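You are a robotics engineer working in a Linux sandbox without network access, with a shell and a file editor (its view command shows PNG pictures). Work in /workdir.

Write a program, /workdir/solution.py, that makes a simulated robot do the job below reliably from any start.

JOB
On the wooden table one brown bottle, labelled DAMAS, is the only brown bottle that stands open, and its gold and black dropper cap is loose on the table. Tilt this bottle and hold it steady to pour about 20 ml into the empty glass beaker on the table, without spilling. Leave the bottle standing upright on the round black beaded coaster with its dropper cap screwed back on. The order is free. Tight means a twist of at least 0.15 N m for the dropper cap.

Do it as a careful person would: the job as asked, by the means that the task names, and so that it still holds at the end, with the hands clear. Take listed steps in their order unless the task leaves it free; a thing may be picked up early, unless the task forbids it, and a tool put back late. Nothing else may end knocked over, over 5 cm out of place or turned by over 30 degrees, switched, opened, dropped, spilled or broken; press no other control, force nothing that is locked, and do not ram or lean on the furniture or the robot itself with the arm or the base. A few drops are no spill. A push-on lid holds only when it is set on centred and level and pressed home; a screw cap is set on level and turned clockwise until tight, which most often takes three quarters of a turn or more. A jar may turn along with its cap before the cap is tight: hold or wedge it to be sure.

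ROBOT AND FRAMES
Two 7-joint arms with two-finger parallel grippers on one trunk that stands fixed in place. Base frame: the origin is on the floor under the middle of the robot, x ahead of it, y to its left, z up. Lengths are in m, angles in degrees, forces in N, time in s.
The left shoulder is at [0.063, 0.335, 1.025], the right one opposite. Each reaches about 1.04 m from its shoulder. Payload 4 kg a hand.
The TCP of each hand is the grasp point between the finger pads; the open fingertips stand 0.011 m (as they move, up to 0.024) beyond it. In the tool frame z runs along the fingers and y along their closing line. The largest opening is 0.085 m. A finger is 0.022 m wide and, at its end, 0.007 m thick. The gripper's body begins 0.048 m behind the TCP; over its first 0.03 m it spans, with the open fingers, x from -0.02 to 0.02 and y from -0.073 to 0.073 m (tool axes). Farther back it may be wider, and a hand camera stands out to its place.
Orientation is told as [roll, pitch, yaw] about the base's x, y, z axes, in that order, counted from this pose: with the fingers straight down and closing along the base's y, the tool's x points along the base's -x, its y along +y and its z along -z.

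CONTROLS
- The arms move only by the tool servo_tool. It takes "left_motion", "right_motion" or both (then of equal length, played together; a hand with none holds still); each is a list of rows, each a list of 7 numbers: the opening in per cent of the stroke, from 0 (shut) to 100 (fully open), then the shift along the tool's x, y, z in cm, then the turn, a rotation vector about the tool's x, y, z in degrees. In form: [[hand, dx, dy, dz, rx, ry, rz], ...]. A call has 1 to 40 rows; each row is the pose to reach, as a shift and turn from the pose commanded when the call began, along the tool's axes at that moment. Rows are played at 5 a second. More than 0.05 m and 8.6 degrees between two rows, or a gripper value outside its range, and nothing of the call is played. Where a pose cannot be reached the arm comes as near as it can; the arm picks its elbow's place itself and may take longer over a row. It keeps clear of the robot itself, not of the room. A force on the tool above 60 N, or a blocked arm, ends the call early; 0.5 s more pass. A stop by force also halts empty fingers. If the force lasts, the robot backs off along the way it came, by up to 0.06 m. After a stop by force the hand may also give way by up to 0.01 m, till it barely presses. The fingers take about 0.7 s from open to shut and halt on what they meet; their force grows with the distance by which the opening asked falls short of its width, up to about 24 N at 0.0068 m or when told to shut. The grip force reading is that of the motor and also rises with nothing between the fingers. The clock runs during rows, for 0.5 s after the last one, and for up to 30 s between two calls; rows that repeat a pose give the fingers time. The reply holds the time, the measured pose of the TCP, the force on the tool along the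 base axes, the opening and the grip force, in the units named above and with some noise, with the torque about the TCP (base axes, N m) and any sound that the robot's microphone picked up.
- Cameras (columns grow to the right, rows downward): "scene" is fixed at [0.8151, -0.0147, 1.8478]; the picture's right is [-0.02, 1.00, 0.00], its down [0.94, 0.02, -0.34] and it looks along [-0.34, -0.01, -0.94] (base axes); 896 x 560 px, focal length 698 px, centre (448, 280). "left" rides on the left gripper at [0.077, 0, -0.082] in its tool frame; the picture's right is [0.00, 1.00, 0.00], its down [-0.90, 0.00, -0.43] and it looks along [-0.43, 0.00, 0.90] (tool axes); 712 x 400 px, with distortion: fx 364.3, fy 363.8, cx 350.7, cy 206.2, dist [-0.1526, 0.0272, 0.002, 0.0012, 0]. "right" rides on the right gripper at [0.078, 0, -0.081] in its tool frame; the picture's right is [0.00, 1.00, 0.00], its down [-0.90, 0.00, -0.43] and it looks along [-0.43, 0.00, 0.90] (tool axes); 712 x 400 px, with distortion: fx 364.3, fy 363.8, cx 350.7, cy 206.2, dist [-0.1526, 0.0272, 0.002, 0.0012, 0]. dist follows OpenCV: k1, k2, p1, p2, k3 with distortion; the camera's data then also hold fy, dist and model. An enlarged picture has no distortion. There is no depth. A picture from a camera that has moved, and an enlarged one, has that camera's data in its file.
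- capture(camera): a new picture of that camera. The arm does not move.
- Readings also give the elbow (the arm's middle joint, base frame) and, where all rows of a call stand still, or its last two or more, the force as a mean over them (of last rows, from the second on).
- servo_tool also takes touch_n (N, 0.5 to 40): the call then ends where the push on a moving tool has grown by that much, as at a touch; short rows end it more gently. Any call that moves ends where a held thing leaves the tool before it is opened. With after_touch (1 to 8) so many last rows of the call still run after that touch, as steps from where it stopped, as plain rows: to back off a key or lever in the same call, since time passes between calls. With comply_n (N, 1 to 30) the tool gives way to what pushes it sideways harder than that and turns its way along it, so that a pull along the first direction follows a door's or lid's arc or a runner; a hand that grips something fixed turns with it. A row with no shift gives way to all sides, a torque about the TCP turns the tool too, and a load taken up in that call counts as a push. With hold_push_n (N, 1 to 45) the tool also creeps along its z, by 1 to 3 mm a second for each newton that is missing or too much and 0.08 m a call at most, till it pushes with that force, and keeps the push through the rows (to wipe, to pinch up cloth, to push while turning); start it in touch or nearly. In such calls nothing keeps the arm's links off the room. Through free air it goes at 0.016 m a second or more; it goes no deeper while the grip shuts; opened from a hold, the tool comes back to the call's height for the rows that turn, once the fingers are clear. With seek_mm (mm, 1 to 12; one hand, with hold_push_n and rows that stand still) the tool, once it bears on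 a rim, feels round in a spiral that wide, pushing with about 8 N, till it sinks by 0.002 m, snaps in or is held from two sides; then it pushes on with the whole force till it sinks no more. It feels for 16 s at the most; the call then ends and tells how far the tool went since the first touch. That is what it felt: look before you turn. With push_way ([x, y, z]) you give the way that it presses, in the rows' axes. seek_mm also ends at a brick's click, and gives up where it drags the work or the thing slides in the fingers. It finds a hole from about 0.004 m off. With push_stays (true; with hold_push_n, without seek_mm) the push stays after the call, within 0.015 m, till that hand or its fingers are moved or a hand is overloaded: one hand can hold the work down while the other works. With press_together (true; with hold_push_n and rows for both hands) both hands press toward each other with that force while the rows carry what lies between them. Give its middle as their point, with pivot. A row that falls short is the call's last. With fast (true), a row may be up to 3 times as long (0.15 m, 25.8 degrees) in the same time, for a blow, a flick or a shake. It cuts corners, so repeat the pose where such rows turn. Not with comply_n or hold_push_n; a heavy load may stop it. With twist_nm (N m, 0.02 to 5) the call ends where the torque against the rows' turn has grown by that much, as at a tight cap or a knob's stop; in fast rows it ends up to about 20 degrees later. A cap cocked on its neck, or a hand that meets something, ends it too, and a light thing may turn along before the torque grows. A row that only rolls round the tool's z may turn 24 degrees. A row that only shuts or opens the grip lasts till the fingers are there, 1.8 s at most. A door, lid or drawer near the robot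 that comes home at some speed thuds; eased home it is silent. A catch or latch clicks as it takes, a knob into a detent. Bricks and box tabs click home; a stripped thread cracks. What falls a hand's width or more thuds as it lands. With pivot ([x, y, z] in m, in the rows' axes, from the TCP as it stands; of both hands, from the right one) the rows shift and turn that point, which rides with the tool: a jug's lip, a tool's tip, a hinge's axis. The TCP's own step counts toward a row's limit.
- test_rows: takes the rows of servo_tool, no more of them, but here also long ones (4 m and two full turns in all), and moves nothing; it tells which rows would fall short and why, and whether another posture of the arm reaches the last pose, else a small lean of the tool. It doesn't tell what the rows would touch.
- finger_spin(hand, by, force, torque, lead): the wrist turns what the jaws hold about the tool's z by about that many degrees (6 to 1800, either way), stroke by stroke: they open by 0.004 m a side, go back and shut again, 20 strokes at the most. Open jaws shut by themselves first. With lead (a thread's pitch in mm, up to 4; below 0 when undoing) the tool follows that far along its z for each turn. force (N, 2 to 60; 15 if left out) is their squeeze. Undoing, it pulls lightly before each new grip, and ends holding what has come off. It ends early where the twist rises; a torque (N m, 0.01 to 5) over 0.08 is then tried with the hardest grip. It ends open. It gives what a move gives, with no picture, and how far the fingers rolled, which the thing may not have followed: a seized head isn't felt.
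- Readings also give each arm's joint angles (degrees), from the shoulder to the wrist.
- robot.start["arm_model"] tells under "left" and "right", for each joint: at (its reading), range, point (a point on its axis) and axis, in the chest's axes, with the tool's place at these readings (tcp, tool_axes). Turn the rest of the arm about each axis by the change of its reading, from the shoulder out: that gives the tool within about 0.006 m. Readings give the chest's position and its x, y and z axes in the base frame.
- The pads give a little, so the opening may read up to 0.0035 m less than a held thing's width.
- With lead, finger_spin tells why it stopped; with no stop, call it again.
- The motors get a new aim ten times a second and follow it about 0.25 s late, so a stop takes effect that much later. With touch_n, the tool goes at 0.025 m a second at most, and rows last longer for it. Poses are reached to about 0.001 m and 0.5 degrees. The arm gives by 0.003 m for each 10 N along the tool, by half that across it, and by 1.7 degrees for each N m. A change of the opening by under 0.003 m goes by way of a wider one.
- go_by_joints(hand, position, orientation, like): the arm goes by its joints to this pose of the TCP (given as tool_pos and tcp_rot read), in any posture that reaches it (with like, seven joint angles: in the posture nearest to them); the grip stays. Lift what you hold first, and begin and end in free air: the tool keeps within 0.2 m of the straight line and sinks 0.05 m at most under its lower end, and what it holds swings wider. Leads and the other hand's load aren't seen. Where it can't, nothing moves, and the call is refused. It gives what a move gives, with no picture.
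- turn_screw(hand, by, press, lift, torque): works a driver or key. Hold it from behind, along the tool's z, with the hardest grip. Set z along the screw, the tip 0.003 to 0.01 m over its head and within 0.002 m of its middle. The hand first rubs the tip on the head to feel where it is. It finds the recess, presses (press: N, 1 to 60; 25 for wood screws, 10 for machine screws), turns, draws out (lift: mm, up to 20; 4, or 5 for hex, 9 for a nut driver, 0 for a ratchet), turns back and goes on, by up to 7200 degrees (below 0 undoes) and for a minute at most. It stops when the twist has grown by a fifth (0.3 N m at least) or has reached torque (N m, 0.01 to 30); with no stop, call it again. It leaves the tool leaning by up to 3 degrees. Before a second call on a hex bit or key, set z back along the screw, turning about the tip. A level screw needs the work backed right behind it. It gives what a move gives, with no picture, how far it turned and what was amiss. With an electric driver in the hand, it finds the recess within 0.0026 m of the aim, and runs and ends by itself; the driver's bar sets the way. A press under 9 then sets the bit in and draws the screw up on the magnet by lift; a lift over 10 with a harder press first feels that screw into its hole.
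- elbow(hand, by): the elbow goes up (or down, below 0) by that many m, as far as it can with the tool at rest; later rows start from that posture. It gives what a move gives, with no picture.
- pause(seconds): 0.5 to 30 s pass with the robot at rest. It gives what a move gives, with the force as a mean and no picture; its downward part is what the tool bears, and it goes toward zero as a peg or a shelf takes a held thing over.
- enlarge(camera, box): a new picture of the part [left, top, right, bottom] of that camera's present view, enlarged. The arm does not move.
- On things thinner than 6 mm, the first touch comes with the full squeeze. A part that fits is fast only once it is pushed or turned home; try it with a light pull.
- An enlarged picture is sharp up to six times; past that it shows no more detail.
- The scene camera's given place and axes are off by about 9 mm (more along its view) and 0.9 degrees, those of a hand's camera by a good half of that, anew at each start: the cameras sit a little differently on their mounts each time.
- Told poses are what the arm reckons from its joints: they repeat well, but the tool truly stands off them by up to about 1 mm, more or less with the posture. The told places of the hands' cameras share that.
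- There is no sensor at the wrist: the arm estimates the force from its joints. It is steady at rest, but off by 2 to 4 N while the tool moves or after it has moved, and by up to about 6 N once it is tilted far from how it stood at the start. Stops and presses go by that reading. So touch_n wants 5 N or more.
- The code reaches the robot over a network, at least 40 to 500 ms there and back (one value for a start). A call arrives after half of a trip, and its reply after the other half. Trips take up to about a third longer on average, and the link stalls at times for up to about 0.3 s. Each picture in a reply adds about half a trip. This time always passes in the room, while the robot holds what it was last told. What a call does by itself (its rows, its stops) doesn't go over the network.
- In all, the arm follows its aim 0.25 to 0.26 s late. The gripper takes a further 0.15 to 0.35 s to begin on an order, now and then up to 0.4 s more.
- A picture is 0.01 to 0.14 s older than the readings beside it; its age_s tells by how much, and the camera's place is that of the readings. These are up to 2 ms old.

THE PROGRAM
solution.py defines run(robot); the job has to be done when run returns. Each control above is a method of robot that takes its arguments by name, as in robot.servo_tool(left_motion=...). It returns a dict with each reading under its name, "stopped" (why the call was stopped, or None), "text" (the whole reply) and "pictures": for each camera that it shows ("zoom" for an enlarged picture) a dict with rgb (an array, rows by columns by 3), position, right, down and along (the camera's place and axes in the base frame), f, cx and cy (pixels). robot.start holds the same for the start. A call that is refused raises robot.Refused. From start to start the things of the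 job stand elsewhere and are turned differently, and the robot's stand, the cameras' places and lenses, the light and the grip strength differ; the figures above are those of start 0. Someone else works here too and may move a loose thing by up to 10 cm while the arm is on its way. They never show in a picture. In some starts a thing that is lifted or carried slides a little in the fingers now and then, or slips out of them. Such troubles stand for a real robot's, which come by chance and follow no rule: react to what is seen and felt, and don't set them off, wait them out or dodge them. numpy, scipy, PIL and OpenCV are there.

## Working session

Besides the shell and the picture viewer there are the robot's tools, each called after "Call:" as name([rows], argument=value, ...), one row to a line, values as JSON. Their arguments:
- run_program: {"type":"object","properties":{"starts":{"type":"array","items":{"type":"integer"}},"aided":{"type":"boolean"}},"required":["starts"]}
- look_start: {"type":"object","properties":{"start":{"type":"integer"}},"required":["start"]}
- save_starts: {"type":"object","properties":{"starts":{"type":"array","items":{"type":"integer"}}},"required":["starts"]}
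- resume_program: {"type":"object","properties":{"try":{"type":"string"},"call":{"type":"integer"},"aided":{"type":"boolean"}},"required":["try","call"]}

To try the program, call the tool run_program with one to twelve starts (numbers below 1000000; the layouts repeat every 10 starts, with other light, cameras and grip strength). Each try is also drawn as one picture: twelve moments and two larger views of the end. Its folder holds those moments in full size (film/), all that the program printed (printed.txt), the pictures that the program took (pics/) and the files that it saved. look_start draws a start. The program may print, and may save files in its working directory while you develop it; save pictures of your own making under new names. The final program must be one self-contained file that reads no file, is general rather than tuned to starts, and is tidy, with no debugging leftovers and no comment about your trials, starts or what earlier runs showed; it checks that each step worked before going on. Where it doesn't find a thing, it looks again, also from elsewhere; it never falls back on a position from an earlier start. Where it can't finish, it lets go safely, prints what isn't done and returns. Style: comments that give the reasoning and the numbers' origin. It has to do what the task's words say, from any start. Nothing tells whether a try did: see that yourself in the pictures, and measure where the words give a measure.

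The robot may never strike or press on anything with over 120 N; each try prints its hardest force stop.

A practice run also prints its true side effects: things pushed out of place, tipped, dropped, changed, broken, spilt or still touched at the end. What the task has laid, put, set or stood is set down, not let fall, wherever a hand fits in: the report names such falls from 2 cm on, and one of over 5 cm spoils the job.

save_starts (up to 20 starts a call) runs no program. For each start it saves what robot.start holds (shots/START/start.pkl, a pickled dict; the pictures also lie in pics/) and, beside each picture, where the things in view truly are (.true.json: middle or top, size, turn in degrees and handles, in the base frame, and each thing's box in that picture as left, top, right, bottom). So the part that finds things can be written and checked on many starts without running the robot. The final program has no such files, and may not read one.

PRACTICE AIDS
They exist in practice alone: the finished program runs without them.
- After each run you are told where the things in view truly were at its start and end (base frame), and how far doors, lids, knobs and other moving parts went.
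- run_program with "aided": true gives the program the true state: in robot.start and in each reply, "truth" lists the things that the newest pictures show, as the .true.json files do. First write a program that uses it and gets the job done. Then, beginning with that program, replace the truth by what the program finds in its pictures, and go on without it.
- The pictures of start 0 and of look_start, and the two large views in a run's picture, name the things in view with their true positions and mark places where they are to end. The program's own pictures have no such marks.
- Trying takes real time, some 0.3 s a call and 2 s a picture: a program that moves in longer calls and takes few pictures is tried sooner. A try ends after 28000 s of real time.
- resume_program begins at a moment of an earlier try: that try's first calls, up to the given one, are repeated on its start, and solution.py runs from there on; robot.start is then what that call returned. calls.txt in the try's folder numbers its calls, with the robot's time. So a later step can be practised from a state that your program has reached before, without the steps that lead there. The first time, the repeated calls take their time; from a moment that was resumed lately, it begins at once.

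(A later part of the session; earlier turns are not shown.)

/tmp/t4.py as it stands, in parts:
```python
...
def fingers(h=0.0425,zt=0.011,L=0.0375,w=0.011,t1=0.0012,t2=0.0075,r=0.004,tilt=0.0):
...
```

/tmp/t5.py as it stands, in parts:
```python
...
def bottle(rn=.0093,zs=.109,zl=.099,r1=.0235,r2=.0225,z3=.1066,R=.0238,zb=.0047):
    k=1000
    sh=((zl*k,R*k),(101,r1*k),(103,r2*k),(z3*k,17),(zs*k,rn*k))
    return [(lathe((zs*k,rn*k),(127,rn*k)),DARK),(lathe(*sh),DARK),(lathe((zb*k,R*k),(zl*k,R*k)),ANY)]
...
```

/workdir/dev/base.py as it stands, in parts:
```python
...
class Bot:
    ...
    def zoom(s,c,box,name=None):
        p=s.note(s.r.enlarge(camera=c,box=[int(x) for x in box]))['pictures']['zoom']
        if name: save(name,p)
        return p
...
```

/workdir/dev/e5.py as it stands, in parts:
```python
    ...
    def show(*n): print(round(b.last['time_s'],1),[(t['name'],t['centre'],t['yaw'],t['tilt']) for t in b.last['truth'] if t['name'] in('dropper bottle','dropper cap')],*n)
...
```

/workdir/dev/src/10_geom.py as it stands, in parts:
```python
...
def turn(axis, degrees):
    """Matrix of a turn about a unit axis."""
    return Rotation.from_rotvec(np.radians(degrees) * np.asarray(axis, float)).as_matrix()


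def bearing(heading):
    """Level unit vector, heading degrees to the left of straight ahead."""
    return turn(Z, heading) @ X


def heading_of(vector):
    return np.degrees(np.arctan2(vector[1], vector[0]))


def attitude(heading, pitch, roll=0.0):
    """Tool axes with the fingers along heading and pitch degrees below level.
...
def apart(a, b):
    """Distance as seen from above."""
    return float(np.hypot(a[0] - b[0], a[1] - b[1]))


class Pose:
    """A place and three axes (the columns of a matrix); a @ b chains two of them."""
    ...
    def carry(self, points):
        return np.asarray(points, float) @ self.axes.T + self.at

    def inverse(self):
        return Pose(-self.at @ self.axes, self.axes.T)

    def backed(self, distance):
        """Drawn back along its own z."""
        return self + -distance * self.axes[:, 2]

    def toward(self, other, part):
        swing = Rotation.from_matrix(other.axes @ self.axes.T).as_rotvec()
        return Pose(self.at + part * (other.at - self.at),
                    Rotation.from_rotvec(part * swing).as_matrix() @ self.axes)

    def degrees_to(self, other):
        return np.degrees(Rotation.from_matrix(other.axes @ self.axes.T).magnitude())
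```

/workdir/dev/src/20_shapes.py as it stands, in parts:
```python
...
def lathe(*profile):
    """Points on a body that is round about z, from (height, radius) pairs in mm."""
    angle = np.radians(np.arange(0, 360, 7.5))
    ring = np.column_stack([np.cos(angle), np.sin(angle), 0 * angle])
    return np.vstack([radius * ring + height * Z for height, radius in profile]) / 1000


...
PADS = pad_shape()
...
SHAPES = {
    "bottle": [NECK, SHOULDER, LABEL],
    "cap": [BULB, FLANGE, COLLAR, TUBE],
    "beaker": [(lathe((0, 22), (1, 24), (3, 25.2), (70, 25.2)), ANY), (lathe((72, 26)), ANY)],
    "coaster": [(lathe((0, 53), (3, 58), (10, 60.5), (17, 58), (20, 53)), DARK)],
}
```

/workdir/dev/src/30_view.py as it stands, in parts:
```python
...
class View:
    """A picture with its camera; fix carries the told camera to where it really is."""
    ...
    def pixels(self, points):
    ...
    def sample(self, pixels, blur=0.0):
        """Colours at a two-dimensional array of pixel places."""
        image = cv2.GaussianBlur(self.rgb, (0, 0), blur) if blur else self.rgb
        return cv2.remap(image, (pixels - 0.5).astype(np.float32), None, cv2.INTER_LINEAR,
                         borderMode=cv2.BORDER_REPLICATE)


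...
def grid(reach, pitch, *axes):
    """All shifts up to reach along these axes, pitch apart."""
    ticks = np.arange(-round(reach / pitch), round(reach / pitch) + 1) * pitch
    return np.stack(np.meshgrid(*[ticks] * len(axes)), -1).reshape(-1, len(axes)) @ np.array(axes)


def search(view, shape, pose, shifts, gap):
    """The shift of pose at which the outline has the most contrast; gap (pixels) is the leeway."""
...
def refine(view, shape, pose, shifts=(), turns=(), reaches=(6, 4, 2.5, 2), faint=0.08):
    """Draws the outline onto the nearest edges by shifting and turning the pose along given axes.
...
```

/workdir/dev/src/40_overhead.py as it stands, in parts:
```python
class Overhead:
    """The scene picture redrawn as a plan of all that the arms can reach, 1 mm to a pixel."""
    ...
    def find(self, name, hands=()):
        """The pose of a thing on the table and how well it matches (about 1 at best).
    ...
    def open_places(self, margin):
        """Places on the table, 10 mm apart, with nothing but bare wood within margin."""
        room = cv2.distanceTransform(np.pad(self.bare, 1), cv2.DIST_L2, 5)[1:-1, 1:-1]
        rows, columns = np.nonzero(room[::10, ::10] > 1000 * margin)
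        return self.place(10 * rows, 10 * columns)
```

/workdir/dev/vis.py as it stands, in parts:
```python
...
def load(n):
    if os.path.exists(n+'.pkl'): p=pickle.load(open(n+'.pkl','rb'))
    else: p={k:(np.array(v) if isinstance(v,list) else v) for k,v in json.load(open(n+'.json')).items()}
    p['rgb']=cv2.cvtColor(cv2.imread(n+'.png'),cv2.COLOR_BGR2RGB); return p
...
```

View /tmp/w/a.png

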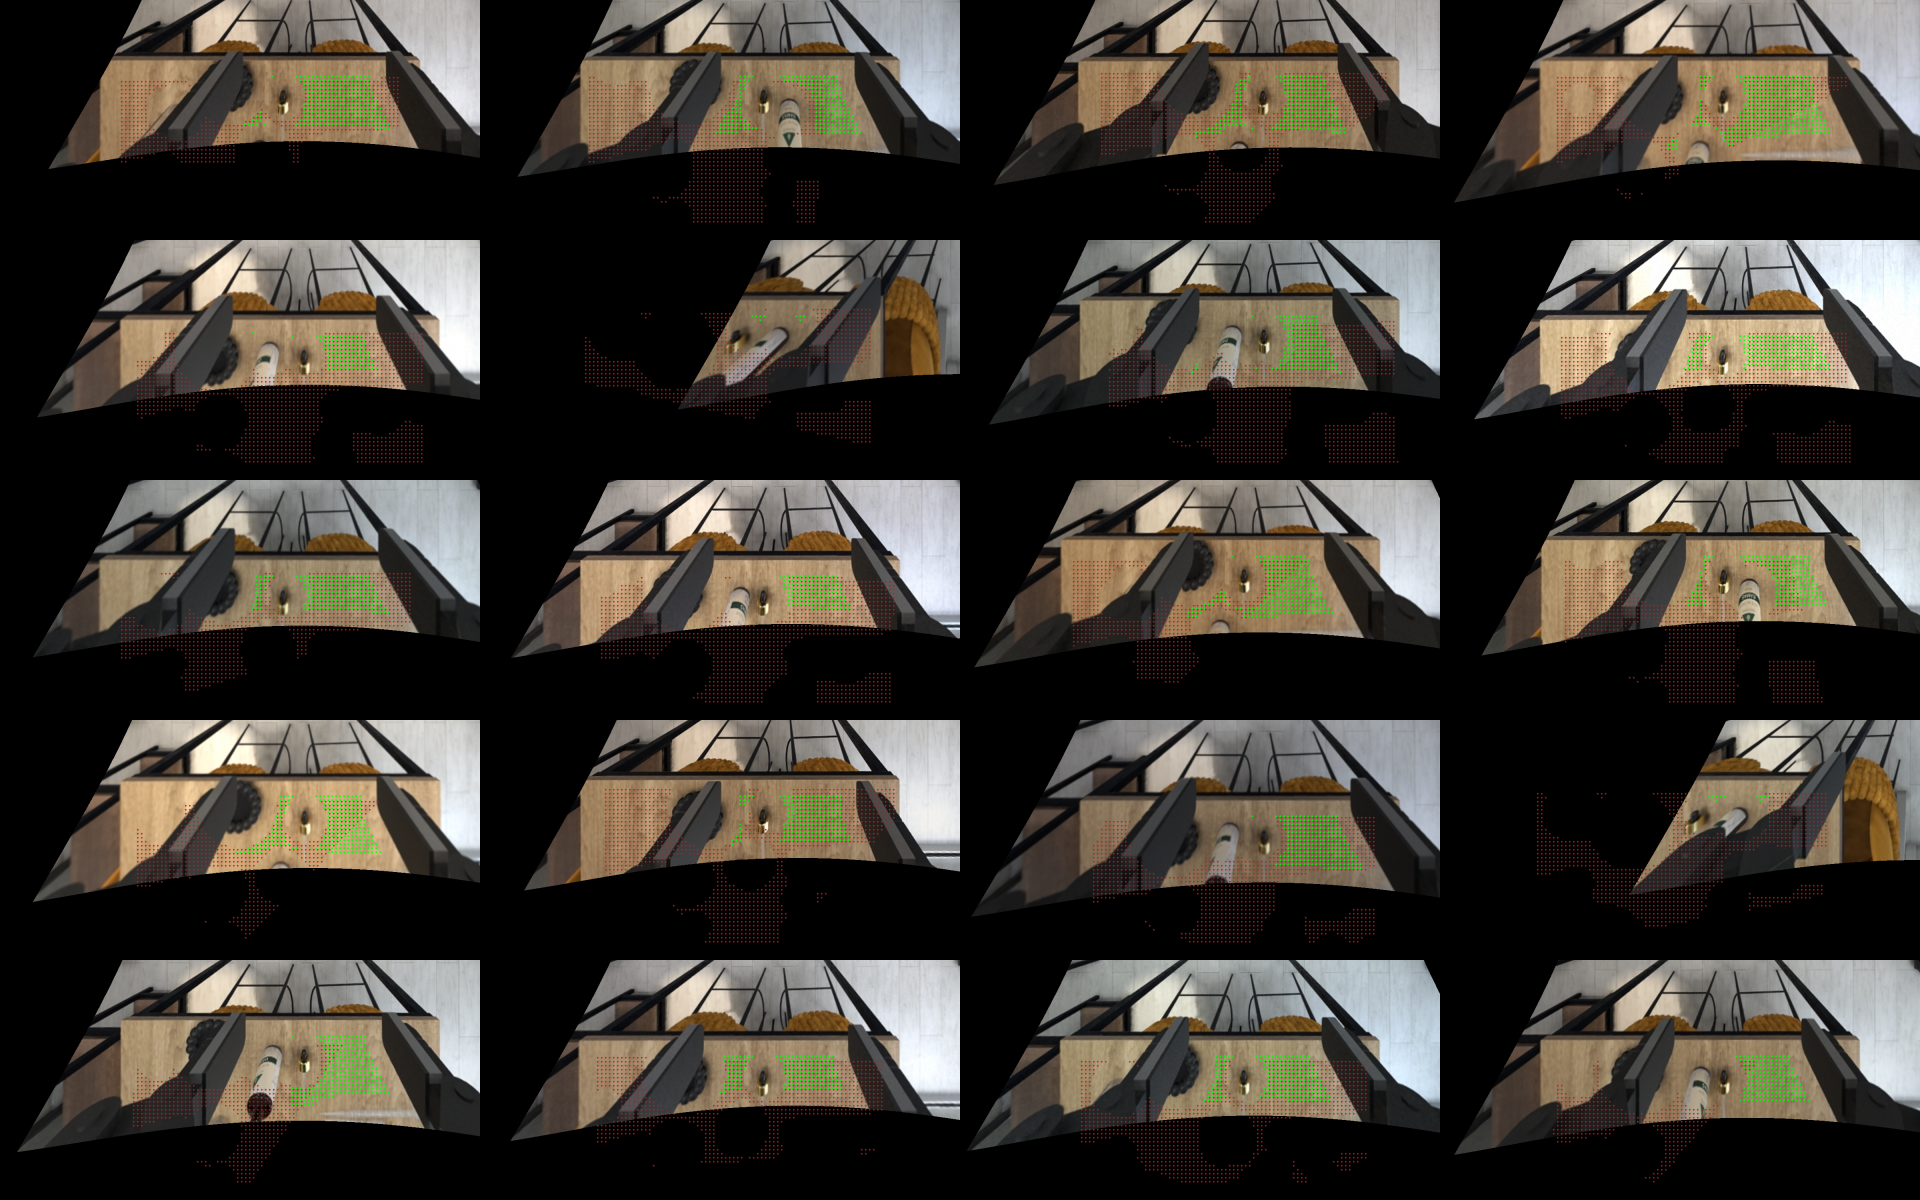

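```bash
cd /workdir; cut -c1-400 runs/010_start0/printed.txt | head -60; cut -c1-300 runs/008_start0/printed.txt | tail -42; ls -la --time-style=full-iso runs/009_start0 | head -8; cat runs/005_start0/pics/008_zoom.json
```

```text
open [0.11  0.265] [0.022 0.009] [0.1, 0.2, -46.2] [(-90.0, 1.004), (63.0, 1.025)]
shut [0.052 0.208] [0.008 0.015] [0.2, 0.2, -46.2] [(-90.0, 1.004), (63.0, 1.025)]
cw0 [ 0.328 -0.06 ] [0.059 0.031] [0.2, 0.2, -47.4] [(-90.0, 1.004), (63.0, 1.025)]
cw1 [ 0.302 -0.062] [0.072 0.086] [0.1, 0.2, -49.0] [(-90.0, 1.004), (62.0, 1.025)]
cw2 [ 0.28  -0.048] [0.037 0.06 ] [0.1, 0.2, -50.4] [(-90.0, 1.004), (61.0, 1.025)]
cw3 [ 0.208 -0.22 ] [0.101 0.041] [0.1, 0.2, -52.0] [(-90.0, 1.004), (59.0, 1.025)]
cw4 [ 0.205 -0.073] [0.057 0.102] [0.1, 0.2, -53.2] [(-90.0, 1.004), (58.0, 1.025)]
cw5 [0.335 0.023] [0.029 0.051] [0.1, 0.2, -54.9] [(-90.0, 1.004), (56.0, 1.025)]
cw6 [ 0.282 -0.01 ] [0.086 0.061] [0.1, 0.2, -56.3] [(-91.0, 1.004), (55.0, 1.025)]
cw7 [ 0.505 -0.208] [0.047 0.074] [0.0, 0.2, -57.5] [(-91.0, 1.004), (55.0, 1.025)]
open [0.045 0.12 ] [0.018 0.019] [0.0, 0.2, -58.2] [(-90.0, 1.004), (56.0, 1.025)]
shut [-0.008  0.18 ] [0.008 0.021] [0.0, 0.2, -58.2] [(-90.0, 1.004), (56.0, 1.025)]
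ccw0 [-0.262  0.455] [0.016 0.066] [0.1, 0.2, -56.6] [(-90.0, 1.003), (57.0, 1.025)]
ccw1 [-0.178  0.362] [0.063 0.115] [0.1, 0.2, -54.6] [(-90.0, 1.004), (58.0, 1.025)]
ccw2 [-0.195  0.522] [0.07  0.069] [0.1, 0.2, -52.4] [(-90.0, 1.004), (61.0, 1.025)]
ccw3 [-0.232  0.617] [0.038 0.055] [0.1, 0.2, -50.6] [(-90.0, 1.004), (62.0, 1.025)]
ccw4 [-0.07  0.66] [0.032 0.109] [0.1, 0.2, -48.7] [(-90.0, 1.003), (64.0, 1.025)]
ccw5 [-0.048  0.458] [0.065 0.047] [0.1, 0.2, -46.5] [(-90.0, 1.003), (66.0, 1.025)]
ccw6 [-0.072  0.385] [0.013 0.082] [0.1, 0.2, -44.4] [(-90.0, 1.003), (68.0, 1.025)]
ccw7 [-0.1   0.34] [0.014 0.029] [0.1, 0.1, -42.5] [(-90.0, 1.003), (70.0, 1.025)]
ccw8 [-0.103  0.242] [0.004 0.02 ] [0.1, 0.1, -36.4] [(-90.0, 1.003), (76.0, 1.025)]
ccw9 [-0.038  0.193] [0.008 0.019] [0.1, 0.1, -30.2] [(-90.0, 1.003), (82.0, 1.025)]
ccw10 [-0.05   0.162] [0.    0.011] [0.1, 0.1, -24.1] [(-90.0, 1.003), (89.0, 1.025)]
ccw11 [-0.055  0.228] [0.009 0.019] [0.1, 0.1, -18.4] [(-90.0, 1.003), (94.0, 1.025)]
1.0, 0.0], [0.0, 0.0, 1.0]]
fingers rolled: 51.0
strokes: 2
stopped: the twist at the wrist rose to the torque asked for ['stopped', 'text', 'time_s', 'left_tool_pos', 'left_tcp_rot', 'left_wrist_force', 'left_mean force', 'left_ft_torque', 'left_width', 'left_grip_force', 'left_joint angles', 'left_elbow', 'right_tool_pos', 'right_tcp_rot', 'right_wrist_force', 'right_mean force', 'right_ft_torque', 'right_width', 'right_grip_force', 'right_joint angles',
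spun [-0.065  0.128] [0.017 0.013] [0.0, -0.1, -13.3] [(-93.0, 1.004), (54.0, 1.025)]
 1.0, 0.0], [0.0, 0.0, 1.0]]
fingers rolled: 1.0
strokes: 2
stopped: the twist at the wrist rose to the torque asked for
spun [0.023 0.09 ] [0.004 0.007] [0.0, 0.0, -23.9] [(-102.0, 1.003), (44.0, 1.024)]
 1.0, 0.0], [0.0, 0.0, 1.0]]
fingers rolled: 1.0
strokes: 2
stopped: the twist at the wrist rose to the torque asked for
spun [0.002 0.367] [0.004 0.011] [-0.1, 0.1, -29.0] [(-103.0, 1.003), (43.0, 1.024)]
[21.1, 41.6, -5.1, 28.2, 3.6, 110.4, 156.2] 64.1
[20.2, 38.6, 4.4, 27.7, -2.9, 113.8, 92.2] 66.5
[24.6, 38.4, 20.1, 28.8, -13.3, 113.8, 6.1] 69.4
[29.6, 21.6, 20.4, 59.3, -10.6, 80.5, 8.1] 70.9
[31.8, 10.5, 19.4, 81.9, -10.0, 49.0, 10.1] 73.0
[29.0, 3.6, 14.7, 103.2, -21.7, 14.2, 23.2] 74.4
[-28.4, 10.2, -49.1, 120.3, -4.2, -27.3, 11.3] 77.5
[-23.6, 17.0, -46.0, 126.5, -1.2, -48.8, 12.7] 78.5
[-76.4, 51.1, -86.8, 115.6, 63.4, -18.1, -8.0] 80.3
80.3 [('dropper bottle', [0.641, 0.299, 1.003], -90.0, 0), ('dropper cap', [0.641, 0.299, 1.163], 56.0, 0)]
83.1 [('dropper bottle', [0.641, 0.299, 1.003], -90.0, 0), ('dropper cap', [0.641, 0.299, 1.163], 56.0, 0)]
dropper bottle {'name': 'dropper bottle', 'centre': [0.641, 0.299, 1.003], 'size': [0.048, 0.048, 0.127], 'yaw': -90.0, 'tilt': 0, 'foot_top_z': [0.94, 1.067]}
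90.4 [('dropper bottle', [0.641, 0.3, 1.004], -90.0, 0), ('dropper cap', [0.641, 0.299, 1.163], 56.0, 0)]
92.8 [('dropper bottle', [0.641, 0.3, 1.003], -90.0, 0), ('dropper cap', [0.641, 0.299, 1.138], 56.0, 0)] [0.6305, 0.3064, 1.1754] [-2.1, 0.1, 0.1]
94.3 [('dropper bottle', [0.641, 0.3, 1.003], -90.0, 0), ('dropper cap', [0.641, 0.299, 1.124], 56.0, 0)] [0.6306, 0.3061, 1.1605] [-3.0, -0.1, 1.2]
96.3 [('dropper bottle', [0.641, 0.3, 1.003], -90.0, 0), ('dropper cap', [0.641, 0.299, 1.093], 56.0, 0)] [0.6305, 0.3065, 1.1296] [-1.1, -0.4, 1.1]
98.5 [('dropper bottle', [0.641, 0.3, 1.003], -90.0, 0), ('dropper cap', [0.642, 0.299, 1.053], 56.0, 0)] [0.6309, 0.3059, 1.0899] [-2.9, 0.2, 0.2]
99.6 [('dropper bottle', [0.641, 0.3, 1.003], -90.0, 0), ('dropper cap', [0.642, 0.3, 1.046], 56.0, 0)] [0.631, 0.3067, 1.0834] [-2.9, -0.2, 0.0]
stopped stopped in row 13 (left hand): the force on the tool changed by as much as was asked; the commanded pose now lies on the row's line, as far along as the tool got
103.0 [('dropper bottle', [0.641, 0.299, 1.004], -90.0, 0), ('dropper cap', [0.641, 0.299, 1.028], 56.0, 0)] time_s: 103.0
left_tool_pos: [0.6308, 0.3063, 1.0645]
left_tcp_rot: [-8.7, 90.0, 136.4]
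left_wrist_force: [-2.1, -1.2, 1.1]
left_ft_torque: [0.04, 0.11, 0.42]
left_width: 0.0291
left_grip_force: 23.6
left_joint angles: [-67.2, 59.8, -65.5, 123.2, 58.1, -36.0, 13.0]
left_elbow: [0.191, 0.6662, 1.2411]
right_tool_pos: [0.6412, 0.2995, 1.0048]
right_tcp_rot: [-0.7, 81.9, -126.2]
right_wrist_force: [2.0, -3.6, -3.1]
right_ft_torque: [0.64, -0.27, 0.16]
right_width: 0.0464
right_grip_force: 22.9
right_joint angles: [38.1, 53.9, -9.0, 82.9, 16.3, -38.0, -4.2]
right_elbow: [0.3309, -0.1249, 1.273]
left joints allow a turn about the tool's z of: [190.0, -340.0]
chest position: [-0.0, 0.0, 1.0249]
chest axes: [[1.0, 0.0, 0.0], [0.0, 1.0, 0.0], [0.0, 0.0, 1.0]]
stopped in row 13 (left hand): the force on the tool changed by as much as was asked; the commanded pose now lies on the row's line, as far along as the tool got
104.6 [('dropper bottle', [0.641, 0.299, 1.004], -90.0, 0), ('dropper cap', [0.641, 0.299, 1.028], 56.0, 0)]
105.9 [('dropper bottle', [0.641, 0.299, 1.004], -90.0, 0), ('dropper cap', [0.641, 0.299, 1.028], 56.0, 0)]
total 4760
drwxr-xr-x  4 agent agent    4096 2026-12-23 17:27:54.370968179 +0000 .
drwxr-xr-x 11 agent agent    4096 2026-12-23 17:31:52.582978227 +0000 ..
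-rw-r--r--  1 agent agent     538 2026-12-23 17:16:40.772933715 +0000 c0.pkl
-rw-r--r--  1 agent agent  416882 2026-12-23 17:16:40.766939768 +0000 c0.png
-rw-r--r--  1 agent agent     430 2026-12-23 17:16:46.670236953 +0000 c0z.pkl
-rw-r--r--  1 agent agent  373932 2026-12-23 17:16:46.666940016 +0000 c0z.png
-rw-r--r--  1 agent agent     538 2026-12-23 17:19:27.630041240 +0000 c1.pkl
{"position": [0.5793, -0.3308, 1.1052], "right": [-0.8649, 0.502, 0.0032], "down": [-0.0441, -0.0822, 0.9957], "along": [0.5, 0.861, 0.0933], "f": 421.7, "cx": 212.1, "cy": 170.5, "age_s": 0.032}
```

```bash
cd /workdir; cat >> dev/src/30_view.py <<'E'
def fit(view, shape, guess, reach, shifts, hinge=None, swing=0):
    """Looks for a shape up to reach from guess along two axes, and swing degrees about a hinge.

    Returns what refine does.
    """
    scale = view.scale(guess.at)
    while True:
        pitch = max(reach / 14, 2 / scale)
        # Each step of the swing takes a point 60 mm out as far as one step of the shift.
        notch = np.degrees(pitch / 0.06)
        angles = np.arange(-round(swing / notch), round(swing / notch) + 1) * notch
        guess, _ = max((search(view, shape, Pose(guess.at, turn(hinge if swing else Z, angle) @ guess.axes),
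                               grid(reach, pitch, *shifts), max(2, 0.8 * pitch * scale))
                        for angle in angles), key=lambda found: found[1])
        if pitch * scale < 4:
            return refine(view, shape, guess, shifts, [hinge] if swing else [])
        reach, swing = 2 * pitch, min(swing, 2 * notch)


E
cat > dev/src/50_hand.py <<'E'
# ---------------------------------------------------------------- hands

class Unfinished(Exception):
    """A step of the job can't be completed."""


class Slipped(Exception):
    """A held thing has left the fingers."""


def box(x, y, z):
    """Points about 12 mm apart on the faces of a box, from its limits in mm."""
    ticks = [np.linspace(low, high, int(high - low) // 12 + 2) for low, high in (x, y, z)]
    points = np.stack(np.meshgrid(*ticks), -1).reshape(-1, 3)
    return points[np.isin(points[:, 0], x) | np.isin(points[:, 1], y) | np.isin(points[:, 2], z)] / 1000


# The hand's bulk in its tool frame: open fingers, knuckles, motor block, camera and wrist.
BULK = np.vstack([box((-11, 11), (42, 60), (-30, 24)), box((-11, 11), (-60, -42), (-30, 24)),
                  box((-20, 20), (-73, 73), (-90, -30)), box((-55, 55), (-20, 20), (-115, -75)),
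                  box((55, 95), (-45, 45), (-110, -78)), box((-42, 75), (-45, 45), (-310, -115))])
WRIST = 0.31                # from the TCP back to the wrist's joints
STRETCH = (0.243, 0.735)    # least and greatest distance from shoulder to wrist, by the arm's model
STROKE = 0.085
# Metres and degrees to a row; servo_tool takes up to 0.05 and 8.6.
BRISK, CAREFUL, SLOW = (0.04, 7.0), (0.025, 5.0), (0.012, 3.0)


def route(start, stops, pace):
    """One pose to a row from start through the stops, easing in and out."""
    poses = [start, *stops]
    marks = np.cumsum([0] + [max(np.linalg.norm(b.at - a.at) / pace[0], a.degrees_to(b) / pace[1], 1e-6)
                             for a, b in zip(poses, poses[1:])])
    count = int(np.ceil(marks[-1])) + 2
    speed = np.minimum(np.minimum(np.arange(count) + 1, count - np.arange(count)), 3)
    path = []
    for mark in marks[-1] * np.cumsum(speed) / speed.sum():
        leg = min(np.searchsorted(marks, mark), len(stops)) - 1
        path.append(poses[leg].toward(poses[leg + 1], (mark - marks[leg]) / (marks[leg + 1] - marks[leg])))
    return path


class Hand:
    """One arm with its gripper and camera. Both hands share the dict of latest readings."""

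    def __init__(self, robot, name, readings):
        self.robot, self.name, self.readings = robot, name, readings
        self.shoulder = np.array([0.063, 0.335 if name == "left" else -0.335, 1.025])
        self.opening = 100.0
        self.mount = Pose()
        self.holds, self.load = None, None   # the held thing's name and its pose in the tool frame

    def call(self, control, **arguments):
        reply = getattr(self.robot, control)(**arguments)
        self.readings.update(reply)
        return reply

    def reading(self, what):
        return self.readings[f"{self.name}_{what}"]

    @property
    def pose(self):
        axes = Rotation.from_euler("xyz", self.reading("tcp_rot"), degrees=True).as_matrix()
        return Pose(self.reading("tool_pos"), axes @ np.diag([-1.0, 1.0, -1.0]))

    def slack(self, pose):
        """How far the wrist is from the nearer end of its reach at this pose."""
        stretch = np.linalg.norm(pose.backed(WRIST).at - self.shoulder)
        return min(stretch - STRETCH[0], STRETCH[1] - stretch)

    def bulk(self):
        """Points on the hand and on what it holds, in the tool frame."""
        parts = [self.load.carry(cloud[::4]) for cloud, _ in SHAPES.get(self.holds, [])]
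        return np.vstack([BULK, *parts])

    def play(self, rows, **options):
        """Plays rows of (shift in cm, turn in degrees); returns why they were stopped, if so."""
        rows = [[self.opening, *map(float, row)] for row in rows]
        stopped = self.call("servo_tool", **{f"{self.name}_motion": rows}, **options)["stopped"]
        if self.holds and self.reading("width") < GRIP_WIDTH[self.holds] - 0.007:
            name, self.holds = self.holds, None
            raise Slipped(name)
        return stopped

    def follow(self, path, **options):
        # 22 rows at the briskest pace turn less than 180 degrees, where rotation vectors wrap.
        for first in range(0, len(path), 22):
            back = self.pose.inverse()
            steps = [back @ pose for pose in path[first:first + 22]]
            stopped = self.play([[*100 * step.at, *Rotation.from_matrix(step.axes).as_rotvec(degrees=True)]
                                 for step in steps], **options)
            if stopped:
                return stopped
        return None

    def go(self, *stops, pace=BRISK, rest=1):
        """Moves through the stops, and rests there for some rows so that the arm has settled."""
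        for _ in range(2):
            stopped = self.follow(route(self.pose, stops, pace) + [stops[-1]] * rest)
            if np.linalg.norm(self.pose.at - stops[-1].at) < 0.004 and self.pose.degrees_to(stops[-1]) < 2:
                return
            if stopped:
                break
            stops = stops[-1:]
        raise Unfinished(f"the {self.name} hand can't get to {stops[-1].at.round(3)} ({stopped})")

    def press_down(self, depth):
        """Sinks by up to depth, 10 mm a second; true if it met something on the way."""
        start = self.pose
        # 6 N is just above the error of the force estimate while the arm moves.
        return bool(self.follow([start + -sunk * Z for sunk in np.arange(0.002, depth + 0.001, 0.002)],
                                touch_n=6))

    def roll_for(self, axes):
        """Rolls in place till only a swing is left to these axes, keeping the last joint in range."""
        x, y, z, w = Rotation.from_matrix(self.pose.axes.T @ axes).as_quat()
        joint = self.reading("joint angles")[6]
        degrees = (joint + 2 * np.degrees(np.arctan2(z, w)) + 180) % 360 - 180 - joint
        calls = int(abs(degrees) // 170) + 1
        for _ in range(calls if abs(degrees) > 20 else 0):
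            ticks = np.linspace(0, degrees / calls, int(abs(degrees) / calls // 22) + 2)
            self.play([[0, 0, 0, 0, 0, tick] for tick in (*ticks[1:], ticks[-1])])

    def open_to(self, width):
        self.opening, self.holds = 100 * width / STROKE, None
        self.play([[0] * 6])

    def grasp(self, name, pose):
        """Shuts on a thing at this pose; true if the fingers stop at its width."""
        self.open_to(0)
        if abs(self.reading("width") - GRIP_WIDTH[name]) > 0.004:
            return False
        self.holds, self.load = name, self.pose.inverse() @ pose
        return True

    def view(self):
        return View(self.call("capture", camera=self.name)["pictures"][self.name], self.mount)

    def close_up(self, view, points):
        """An enlarged picture of the part of view that holds these points."""
        rays = view.rays(points) * view.focal + view.centre
        limits = np.clip([rays.min(axis=0) - 8, rays.max(axis=0) + 8], 0, view.size).astype(int)
        reply = self.call("enlarge", camera=self.name, box=limits.ravel().tolist())
        return View(reply["pictures"]["zoom"], self.mount)

    def calibrate(self, picture):
        """Finds how the camera really sits from where the open fingers show in its picture."""
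        view, tool = View(picture), self.pose
        right, down, along = view.camera.axes.T
        seen, _ = search(view, PADS, tool, grid(0.012, 0.0015, right, down, 2 * along), 3)
        seen, support = refine(view, PADS, seen, view.camera.axes.T, view.camera.axes.T, (6, 5, 4, 3, 2, 2))
        self.mount = view.camera.inverse() @ tool @ seen.inverse() @ view.camera
        return support.mean() > 0.4


E
cat >> dev/src/20_shapes.py <<'E'
# What the opening reads on each: the pads give a little on the bottle.
GRIP_WIDTH = {"bottle": 0.0455, "cap": 0.029}


E
python3 - <<'E'
import json,glob
for f in sorted(glob.glob('/workdir/runs/005_start0/pics/*zoom.json'))[:4]: print(open(f).read())
import pickle
print(pickle.load(open('/workdir/runs/005_start0/p80_0.pkl','rb')))
print(pickle.load(open('/workdir/runs/005_start0/r50.pkl','rb')))
E
```

```text
{"position": [0.5793, -0.3308, 1.1052], "right": [-0.8649, 0.502, 0.0032], "down": [-0.0441, -0.0822, 0.9957], "along": [0.5, 0.861, 0.0933], "f": 421.7, "cx": 212.1, "cy": 170.5, "age_s": 0.032}
{"position": [0.5793, -0.3308, 1.1053], "right": [-0.8649, 0.502, 0.003], "down": [-0.0442, -0.0822, 0.9957], "along": [0.5, 0.8609, 0.0933], "f": 420.2, "cx": 212.5, "cy": 171.3, "age_s": 0.014}
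{"position": [0.5793, -0.3309, 1.1053], "right": [-0.8648, 0.5021, 0.003], "down": [-0.0442, -0.0822, 0.9957], "along": [0.5001, 0.8609, 0.0933], "f": 420.2, "cx": 212.5, "cy": 171.3, "age_s": 0.015}
{"position": [0.5793, -0.3309, 1.1053], "right": [-0.8649, 0.5021, 0.0031], "down": [-0.0442, -0.0822, 0.9957], "along": [0.5001, 0.8609, 0.0933], "f": 421.7, "cx": 211.5, "cy": 172.0, "age_s": 0.016}
{'position': array([ 0.5795, -0.3299,  0.9848]), 'right': array([-0.8659,  0.5002,  0.0026]), 'down': array([-0.0451, -0.0834,  0.9955]), 'along': array([0.4981, 0.8619, 0.0948]), 'f': 1505.6, 'cx': 359.6, 'cy': 556.0, 'age_s': 0.04}
{'position': array([ 0.5795, -0.3299,  0.9847]), 'right': array([-0.866 ,  0.5002,  0.0027]), 'down': array([-0.0451, -0.0835,  0.9955]), 'along': array([0.4981, 0.8619, 0.0948]), 'f': 364.3, 'cx': 350.7, 'cy': 206.2, 'fy': 363.8, 'dist': array([-0.1526,  0.0272,  0.002 ,  0.0012,  0.    ]), 'model': 'radial', 'age_s': 0.027}
```

```bash
cd /workdir; python3 - <<'E'
import pickle,cv2
for n in ('runs/009_start0/c0','runs/009_start0/c0z','runs/005_start0/g0','runs/005_start0/end1'):
    p=pickle.load(open(n+'.pkl','rb')); print(n,cv2.imread(n+'.png').shape,{k:p[k] for k in ('f','cx','cy','along')})
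E
```

```text
runs/009_start0/c0 (400, 712, 3) {'f': 364.3, 'cx': 350.7, 'cy': 206.2, 'along': array([ 0.4822,  0.6804, -0.5519])}
runs/009_start0/c0z (398, 712, 3) {'f': 721.3, 'cx': 335.4, 'cy': 449.6, 'along': array([ 0.4821,  0.6803, -0.552 ])}
runs/005_start0/g0 (398, 712, 3) {'f': 421.7, 'cx': 212.1, 'cy': 170.5, 'along': array([0.5   , 0.861 , 0.0933])}
runs/005_start0/end1 (398, 712, 3) {'f': 1479.8, 'cx': 355.5, 'cy': 891.7, 'along': array([0.4983, 0.8619, 0.0943])}
```

```bash
cd /workdir; python3 - <<'E'
s=open('dev/src/50_hand.py').read()
s=s.replace('''        rays = view.rays(points) * view.focal + view.centre
        limits = np.clip([rays.min(axis=0) - 8, rays.max(axis=0) + 8], 0, view.size).astype(int)
''','''        pixels = view.pixels(points)
        limits = np.clip([pixels.min(axis=0) - 8, pixels.max(axis=0) + 8], 0, view.size).astype(int)
''')
open('dev/src/50_hand.py','w').write(s)
E
cat > dev/src/60_bench.py <<'E'
# ---------------------------------------------------------------- the table

TRIES = 4
# The least match in a plan, and the least share of an outline on edges, that count as found.
LEAST_MATCH = {"bottle": 0.55, "beaker": 0.3, "coaster": 0.6, "cap": 0.45}
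LEAST_SUPPORT = {"bottle": 0.45, "beaker": 0.3, "coaster": 0.3, "cap": 0.4}


def points_of(name, pose):
    return pose.carry(np.vstack([cloud for cloud, _ in SHAPES[name]]))


class Bench:
    """The two hands, what is known of the table, and the ways to look and move over it."""

    def __init__(self, robot):
        self.robot = robot
        readings = dict(robot.start)
        self.left, self.right = Hand(robot, "left", readings), Hand(robot, "right", readings)
        self.table = 0.94           # a first guess; the first close look at the bottle measures it
        self.scene_error = None     # what that same look adds to the scene camera's places
        self.things = {}

    def hand_points(self):
        return np.vstack([hand.pose.carry(BULK) for hand in (self.left, self.right)])

    def lookout(self, y):
        """A pose 0.3 m over the table's near side, from which the hand's camera looks straight down."""
        return Pose([0.52, y, self.table + 0.32], attitude(-20, 60))

    def look_down(self, y):
        """A plan of the table from the left hand's camera."""
        goal = self.lookout(y)
        if self.left.pose.at[2] < goal.at[2] - 0.08:
            self.travel(self.left, Pose(goal.at, self.left.pose.axes))
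        self.left.roll_for(goal.axes)
        self.travel(self.left, goal)
        return Overhead(self.left.view(), self.table)

    def note(self, plan, names, error=0.0):
        """Takes the places of these things from a plan; returns those that it doesn't show."""
        missing = []
        for name in names:
            pose, match = plan.find(name, self.hand_points())
            if match > LEAST_MATCH[name]:
                self.things[name] = pose + error
            else:
                missing.append(name)
        return missing

    def survey(self, *names):
        """Finds things from above: with the scene camera, and else with the left hand's."""
        picture = self.robot.capture(camera="scene")["pictures"]["scene"]
        error = np.zeros(3) if self.scene_error is None else self.scene_error
        names = self.note(Overhead(View(picture), self.table), names, error)
        for y in (0.25, 0.05):
            if names and not self.left.holds:
                names = self.note(self.look_down(y), names)
        if names:
            raise Unfinished(f"can't find the {' and the '.join(names)}")

    def sight(self, hand, name, sharp=False):
        """Measures a thing on the table with a hand's camera; false if it isn't seen.

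        With sharp, an enlarged picture settles the last millimetre.
        """
        view, shape = hand.view(), SHAPES[name]
        hinge, swing = (Z, 15) if name == "cap" else (None, 0)
        # First within the scene camera's error, then as far as someone may have moved it.
        for reach in (0.035, 0.12):
            pose, support = fit(view, shape, self.things[name], reach, (X, Y), hinge, swing)
            if support.mean() > LEAST_SUPPORT[name]:
                break
        else:
            return False
        if sharp:
            view = hand.close_up(view, points_of(name, pose))
            pose, _ = refine(view, shape, pose, (X, Y), [Z] if swing else [])
        if self.scene_error is None:
            pose, _ = refine(view, shape, pose, (X, Y, Z), reaches=(6, 5, 4, 3, 2, 2))
            self.scene_error = (pose.at - self.things[name].at) * [1, 1, 0]
            shift = self.scene_error + (pose.at[2] - self.table) * Z
            self.things = {other: place + shift for other, place in self.things.items()}
            self.table = pose.at[2]
        self.things[name] = pose
        return True

    def check_load(self, hand, sharp=False):
        """Measures how the held thing sits in the fingers, in case it has slid."""
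        view, tool, shape = hand.view(), hand.pose, SHAPES[hand.holds]
        x, y, z = tool.axes.T
        # Between two flat pads it can only shift along them or swing about the closing line.
        for reach, swing in ((0.003, 3), (0.02, 20)):
            pose, support = fit(view, shape, tool @ hand.load, reach, (x, z), y, swing)
            if support.mean() > LEAST_SUPPORT[hand.holds]:
                break
        else:
            return False
        if sharp:
            view = hand.close_up(view, points_of(hand.holds, pose))
        pose, _ = refine(view, shape, pose, (x, y, z), (x, y, z))
        hand.load = tool.inverse() @ pose
        return True

    def clearance(self, hand, poses, spare=()):
        """The least gap between a hand with its load and the table or the things on it."""
        bulk = hand.bulk()
        points = np.vstack([pose.carry(bulk) for pose in poses])
        height = points[:, 2] - self.table
        gap = height.min()
        for name, pose in self.things.items():
            if name in (*spare, self.left.holds, self.right.holds):
                continue
            # Each thing counts as an upright post, the lying cap as a row of them.
            radius, top = {"bottle": (BOTTLE_RADIUS, BOTTLE_HEIGHT), "beaker": (BEAKER_RADIUS, BEAKER_HEIGHT),
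                           "coaster": (COASTER_RADIUS, COASTER_HEIGHT), "cap": (COLLAR_RADIUS, 0.03)}[name]
            for along in (0.015, -0.015, -0.05, -0.085) if name == "cap" else (0,):
                side = np.linalg.norm(points[:, :2] - pose.carry(along * Z)[:2], axis=1) - radius
                gap = min(gap, np.maximum(side, height - top).min())
        return gap

    def travel(self, hand, goal, pace=BRISK):
        """Goes to a pose on the lowest way that keeps 20 mm from everything, or as much as its ends do."""
        start = hand.pose
        need = min(0.02, self.clearance(hand, [start, goal]) - 0.002)
        for top in min(start.at[2], goal.at[2]) + np.arange(0, 0.25, 0.025):
            stops = [pose + max(top - pose.at[2], 0) * Z for pose in (start, goal)] + [goal]
            if self.clearance(hand, route(start, stops, CAREFUL)) > need:
                break
        hand.go(*stops, pace=pace)

    def choose(self, hand, ways, spare=()):
        """Of several ways (lists of poses), best liked first, the first with room and reach enough."""
        def merit(way):
            return min(self.clearance(hand, way, spare), *(hand.slack(pose) for pose in way), 0.018)

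        return max(ways, key=lambda way: round(merit(way), 3))

    def close_in(self, hand, name, plan, sharp=False, pace=BRISK):
        """Takes a hand toward a thing and looks at it on the way, since it may be moved meanwhile.

        plan() gives the poses to look from and, last, the goal. Returns the goal as the last look
        has placed it.
        """
        for _ in range(TRIES):
            *stations, goal = [self.things[name].inverse() @ pose for pose in plan()]
            for station in stations:
                expected = self.things[name]
                self.travel(hand, expected @ station, pace)
                if not self.sight(hand, name, sharp and station is stations[-1]):
                    hand.go(hand.pose.backed(0.05) + 0.05 * Z)
                    self.survey(name)
                    break
                if apart(expected.at, self.things[name].at) > (0.01 if station is stations[-1] else 0.04):
                    break
            else:
                return self.things[name] @ goal
        raise Unfinished(f"can't get a steady look at the {name}")


E
cat > dev/src/70_gauge.py <<'E'
# ---------------------------------------------------------------- the level in the beaker

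BORE, BEAKER_FLOOR = 0.0239, 0.0015   # the beaker's inner radius and the height of its floor


class Gauge:
    """Reads the beaker's contents from the side, by what has changed since it was empty."""

    def __init__(self, hand, beaker):
        self.hand, self.beaker = hand, beaker
        self.whole = hand.view()
        self.empty = self.look()

    def look(self):
        return self.hand.close_up(self.whole, self.beaker.carry(lathe((0, 25), (35, 25))))

    def millilitres(self):
        """The far edge of the surface is the highest arc with change below it and none above."""
        view = self.look()
        heights = np.arange(0, 0.034, 0.00025)
        away = heading_of(self.beaker.at - view.camera.at)
        arc = BORE * np.array([bearing(away + angle) for angle in range(-60, 61, 3)])
        points = self.beaker.at + arc + heights[:, None, None] * Z
        now, then = (np.log(each.sample(each.pixels(points), 1.0) + 10) for each in (view, self.empty))
        change = now - then
        change -= np.median(change[-24:], axis=(0, 1))
        changed = np.clip(np.abs(change).max(axis=-1) / 0.08 - 0.25, 0, 1).mean(axis=1)
        steps = [changed[max(row - 6, 0):row].mean() - changed[row:row + 12].mean()
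                 for row in range(1, len(heights) - 12)]
        if max(steps) < 0.25:
            return 0.0
        return max(0.0, 1e6 * np.pi * BORE ** 2 * (heights[1 + np.argmax(steps)] - BEAKER_FLOOR))


E
cat > dev/src/80_job.py <<'E'
# ---------------------------------------------------------------- the job

WANTED_ML = 20.0
# Near level, a degree of tilt frees a wedge 41 mm wide and 100 mm long, 75 mm from the lip.
ML_PER_DEGREE = 5.5
SEATED = 0.1245     # height of the collar's middle when the cap rests on the thread
CAPPING = -35       # the left hand's heading at the bottle, square to the right hand's
STEADYING = 55


def near(liked, spread):
    """Headings up to spread from the liked one, nearest first."""
    return sorted(range(liked - spread, liked + spread + 1, 10), key=lambda heading: abs(heading - liked))


class Job(Bench):
    """The right hand handles the bottle; the left one watches the pour and handles the cap."""

    def __init__(self, robot):
        super().__init__(robot)
        self.gauge = None

    def resting_pose(self):
        """Where the right hand waits: above all things, and out of the left hand's way."""
        return Pose([0.58, -0.16, self.table + 0.22], attitude(30, 15))

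    def prepare(self):
        left, right = self.left, self.right
        for hand in (left, right):
            if hand.reading("width") < STROKE - 0.001 or not hand.calibrate(
                    self.robot.start["pictures"][hand.name]):
                hand.open_to(STROKE)
                hand.calibrate(hand.call("capture", camera=hand.name)["pictures"][hand.name])
        self.survey("bottle", "beaker", "coaster", "cap")
        # The wrist must bend the other way to hold the hand level, which takes a move by joints.
        rest = self.resting_pose()
        right.roll_for(rest.axes)
        angles = Rotation.from_matrix(rest.axes @ np.diag([-1.0, 1.0, -1.0])).as_euler("xyz", degrees=True)
        right.go(Pose(rest.at + [-0.08, 0, 0.04], attitude(30, 55)))
        right.call("go_by_joints", hand="right", position=rest.at.tolist(), orientation=angles.tolist(),
                   like=[-10, 10, 0, 125, 40, -35, -30])
        right.go(rest)
        left.roll_for(attitude(-55, 45, 180))

    # ------------------------------------------------------------ the bottle

    def take_bottle(self, liked, low=False):
        """Grips the bottle from the side.

        Tipped by 15 degrees the hand's motor block passes over the coaster. The low grip is for
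        capping: it keeps the hand's camera under the other hand's knuckles.
        """
        right = self.right
        height, pitch, short = (0.062, 6, 0.004) if low else (0.07, 15, 0.0)

        def plan():
            goals = [Pose(self.things["bottle"].at + height * Z, attitude(heading, pitch)).backed(short)
                     for heading in near(liked, 10 if low else 40)]
            return self.choose(right, [[goal.backed(0.13) + 0.02 * Z, goal.backed(0.065), goal]
                                       for goal in goals], spare=["bottle"])

        for _ in range(TRIES):
            right.open_to(STROKE)
            right.go(self.close_in(right, "bottle", plan), pace=SLOW)
            if right.grasp("bottle", self.things["bottle"]) and self.check_load(right):
                return
            self.release(right)
        raise Unfinished("can't get hold of the bottle")

    def release(self, hand):
        if hand.holds:
            self.things[hand.holds] = Pose((hand.pose @ hand.load).at)
        hand.open_to(STROKE)
        hand.go(hand.pose.backed(0.07), pace=CAREFUL)

    def bottle_at(self, foot, heading):
        """The right hand's pose that has the bottle upright with its foot there."""
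        inside = self.right.load.inverse()
        return Pose(foot, turn(Z, heading - heading_of(inside.axes[:, 2]))) @ inside

    def lift_bottle(self, height):
        right = self.right
        right.go(right.pose + height * Z, pace=SLOW)
        self.check_load(right)

    def set_bottle_down(self, foot, heading):
        """Lowers the bottle till it stands, from a pose just above foot."""
        right = self.right
        self.check_load(right)
        right.go(self.bottle_at(foot + 0.006 * Z, heading), pace=SLOW)
        if not right.press_down(0.03):
            raise Unfinished("nothing bears the bottle")
        self.release(right)

    # ------------------------------------------------------------ pouring

    def pouring_pose(self, heading, tilt):
        """The bottle leans to the hand's left, with its lip 8 mm short of the beaker's middle.

        The lip comes down as the tilt grows, till 25 mm over the rim: the bottle's belly then
        passes 10 mm over it.
        """
        spout = bearing(heading + 90)
        lip = (self.things["beaker"].at - 0.008 * spout
               + (BEAKER_HEIGHT + 0.025 + 0.05 * max(np.cos(np.radians(tilt)), 0)) * Z)
        upright = self.bottle_at(-BOTTLE_HEIGHT * Z - NECK_RADIUS * spout, heading)
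        return Pose(lip, turn(bearing(heading), -tilt)) @ upright

    def pouring_way(self):
        """From upright beside the beaker to level over it."""
        beaker = self.things["beaker"].at
        ways = [[self.bottle_at(beaker - 0.085 * bearing(heading + 90) + 0.05 * Z, heading),
                 *(self.pouring_pose(heading, tilt) for tilt in (45, 65, 90))] for heading in near(0, 40)]
        return self.choose(self.right, ways, spare=["beaker"])

    def watching_way(self, heading):
        """The left camera, under its hand, faces the bottle's mouth and looks 20 degrees down."""
        ways = []
        for side in near(heading - 55, 20):
            axes = attitude(side, 45, 180)
            eye = self.things["beaker"].at - 0.27 * bearing(side) + 0.11 * Z
            ways.append([Pose(eye - axes @ [0.077, 0, -0.082], axes)] * 2)
        return self.choose(self.left, ways)

    def pour(self):
        left, right = self.left, self.right
        if not right.holds:
            self.take_bottle(30)
            self.lift_bottle(0.04)
        for _ in range(TRIES):
            expected, waiting = self.things["beaker"], self.pouring_way()[0]
            heading = round(heading_of(waiting.axes[:, 2]))
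            self.travel(right, waiting, CAREFUL)
            left.roll_for(attitude(heading - 55, 45, 180))
            self.close_in(left, "beaker", lambda: self.watching_way(heading), sharp=True)
            if apart(expected.at, self.things["beaker"].at) < 0.025:
                break
        else:
            raise Unfinished("the beaker doesn't stay in place")
        self.check_load(right)
        tilt = 68.0
        right.go(*(self.pouring_pose(heading, angle) for angle in (45, 57, tilt)), pace=CAREFUL)
        self.check_load(right)
        self.sight(left, "beaker", sharp=True)
        self.gauge = self.gauge or Gauge(left, self.things["beaker"])
        poured = 0.0
        while poured < WANTED_ML - 1.2 and tilt < 100:
            tilt += np.clip(0.85 * (WANTED_ML - poured) / ML_PER_DEGREE, 0.3, 2.5)
            right.go(self.pouring_pose(heading, tilt), pace=SLOW, rest=10 if poured else 4)
            poured = self.gauge.millilitres()
            print(f"tilt {tilt:.1f}: {poured:.1f} ml")
        right.go(self.pouring_pose(heading, tilt - 12), pace=SLOW, rest=8)
        poured = self.gauge.millilitres()
        print(f"The beaker holds about {poured:.1f} ml.")
        right.go(*(self.pouring_pose(heading, angle) for angle in (60, 45)), waiting, pace=CAREFUL)

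    # ------------------------------------------------------------ capping

    def park_bottle(self):
        """Stands the bottle on bare table where the left hand can reach it from above."""
        left, right = self.left, self.right
        if not right.holds:
            self.take_bottle(30)
            self.lift_bottle(0.04)
        plan = self.look_down(0.24)
        self.note(plan, ["cap"])
        cap = self.things["cap"]
        places = plan.open_places(BOTTLE_RADIUS + 0.018)
        # The left hand's knuckles need 0.1 m beside the cap; the right hand needs room behind.
        aside = np.abs((places - cap.at) @ np.cross(cap.axes[:, 2], Z)) > 0.11
        places = sorted(places[aside], key=lambda place: apart(place, [0.57, 0.25]))
        for place in places[:200]:
            above = Pose(place + 0.16 * Z, attitude(CAPPING, 90))
            steady = Pose(place + 0.075 * Z, attitude(STEADYING, 6))
            if left.slack(above) > 0.02 and self.clearance(right, [steady.backed(0.1), steady]) > 0.004:
                break
        else:
            raise Unfinished("no room on the table to cap the bottle")
        self.travel(right, self.bottle_at(place + 0.03 * Z, STEADYING), CAREFUL)
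        self.set_bottle_down(place, STEADYING)
        if not self.sight(right, "bottle"):
            raise Unfinished("the bottle isn't standing where it was set")
        self.travel(right, self.resting_pose())

    def take_cap(self):
        """Grips the collar from the bulb's side, 50 degrees below level, 7 mm from the fingertips.

        Rolled over, that grip holds the tube upright in full view of the hand's camera.
        """
        left = self.left

        def plan():
            cap = self.things["cap"]
            goal = Pose(cap.at, attitude(heading_of(-cap.axes[:, 2]), 50)).backed(0.0165)
            return [goal.backed(0.11), goal.backed(0.045), goal]

        for _ in range(TRIES):
            left.open_to(0.06)
            left.roll_for(plan()[0].axes)
            left.go(self.close_in(left, "cap", plan, sharp=True), pace=SLOW)
            if left.grasp("cap", self.things["cap"]):
                left.go(left.pose + 0.03 * Z, pace=SLOW)
                return
            left.open_to(0.06)
            left.go(left.pose.backed(0.07))
        raise Unfinished("can't get hold of the cap")

    def cap_at(self, height, back=0.0):
        """The left hand's pose that has the cap upright, its collar this far over the bottle's foot."""
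        inside = self.left.load.inverse()
        collar = self.things["bottle"].at + height * Z - back * bearing(CAPPING)
        return Pose(collar, turn(Z, CAPPING - heading_of(inside.axes[:, 2]))) @ inside

    def fit_cap(self):
        left, right = self.left, self.right
        clear = BOTTLE_HEIGHT + TUBE_LENGTH + 0.02
        self.take_cap()
        self.travel(left, Pose(self.cap_at(clear + 0.01, 0.09).at, attitude(CAPPING, 40)), CAREFUL)
        left.roll_for(self.cap_at(clear).axes)
        left.go(self.cap_at(clear, 0.09), pace=CAREFUL)
        self.take_bottle(STEADYING, low=True)
        for _ in range(TRIES):
            self.check_load(left, sharp=True)
            self.sight(left, "bottle", sharp=True)
            left.go(self.cap_at(clear), self.cap_at(clear - 0.01), pace=CAREFUL)
            if not left.follow(route(left.pose, [self.cap_at(SEATED + 0.028)], (0.005, 3)), touch_n=6):
                self.check_load(left, sharp=True)
                self.sight(left, "bottle", sharp=True)
                left.go(self.cap_at(SEATED + 0.018), pace=SLOW)
                left.press_down(0.026)
                height = (left.pose @ left.load).at[2] - self.table
                print(f"collar at {height:.4f}")
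                if height < SEATED + 0.004:
                    left.open_to(0.06)
                    self.things["cap"] = Pose(self.things["bottle"].at + SEATED * Z)
                    return
            left.go(self.cap_at(clear), self.cap_at(clear, 0.09), pace=SLOW)
        raise Unfinished("the cap doesn't go onto the neck")

    def screw_cap(self):
        left = self.left
        # From above, the fingertips end level with the collar's lower edge, clear of the shoulder.
        collar = Pose(self.things["bottle"].at + (SEATED + 0.0135) * Z, attitude(CAPPING, 90, 180))
        left.go(collar + 0.004 * Z, pace=CAREFUL)
        left.go(collar, pace=SLOW)
        for _ in range(TRIES):
            reply = left.call("finger_spin", hand="left", by=900, force=24, torque=0.3, lead=2.5)
            print(reply["fingers rolled"], reply["stopped"])
            if reply["stopped"]:
                break
        left.open_to(STROKE)
        left.go(left.pose + 0.06 * Z, pace=CAREFUL)

    # ------------------------------------------------------------ the coaster

    def shelve_bottle(self):
        left, right = self.left, self.right
        self.things.pop("cap", None)
        plan = self.look_down(0.16)
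        self.note(plan, ["coaster", "beaker"])
        if not right.holds:
            self.take_bottle(30)
        self.lift_bottle(0.035)
        for _ in range(TRIES):
            expected = self.things["coaster"]
            foot = expected.at + COASTER_FLOOR * Z
            ways = [[self.bottle_at(foot + 0.025 * Z, heading), self.bottle_at(foot, heading),
                     self.bottle_at(foot, heading).backed(0.07)] for heading in near(40, 40)]
            hover = self.choose(right, ways, spare=["coaster"])[0]
            self.travel(right, hover, CAREFUL)
            if not self.sight(left, "coaster"):
                self.survey("coaster")
            if apart(expected.at, self.things["coaster"].at) < 0.01:
                break
        self.set_bottle_down(self.things["coaster"].at + COASTER_FLOOR * Z, heading_of(hover.axes[:, 2]))
        right.go(right.pose.backed(0.03) + 0.1 * Z)
        left.view()


E
cat > dev/src/90_run.py <<'E'
def run(robot):
    job = Job(robot)
    for step in (job.prepare, job.pour, job.park_bottle, job.fit_cap, job.screw_cap, job.shelve_bottle):
        step()
E
```

```text
(no output)
```

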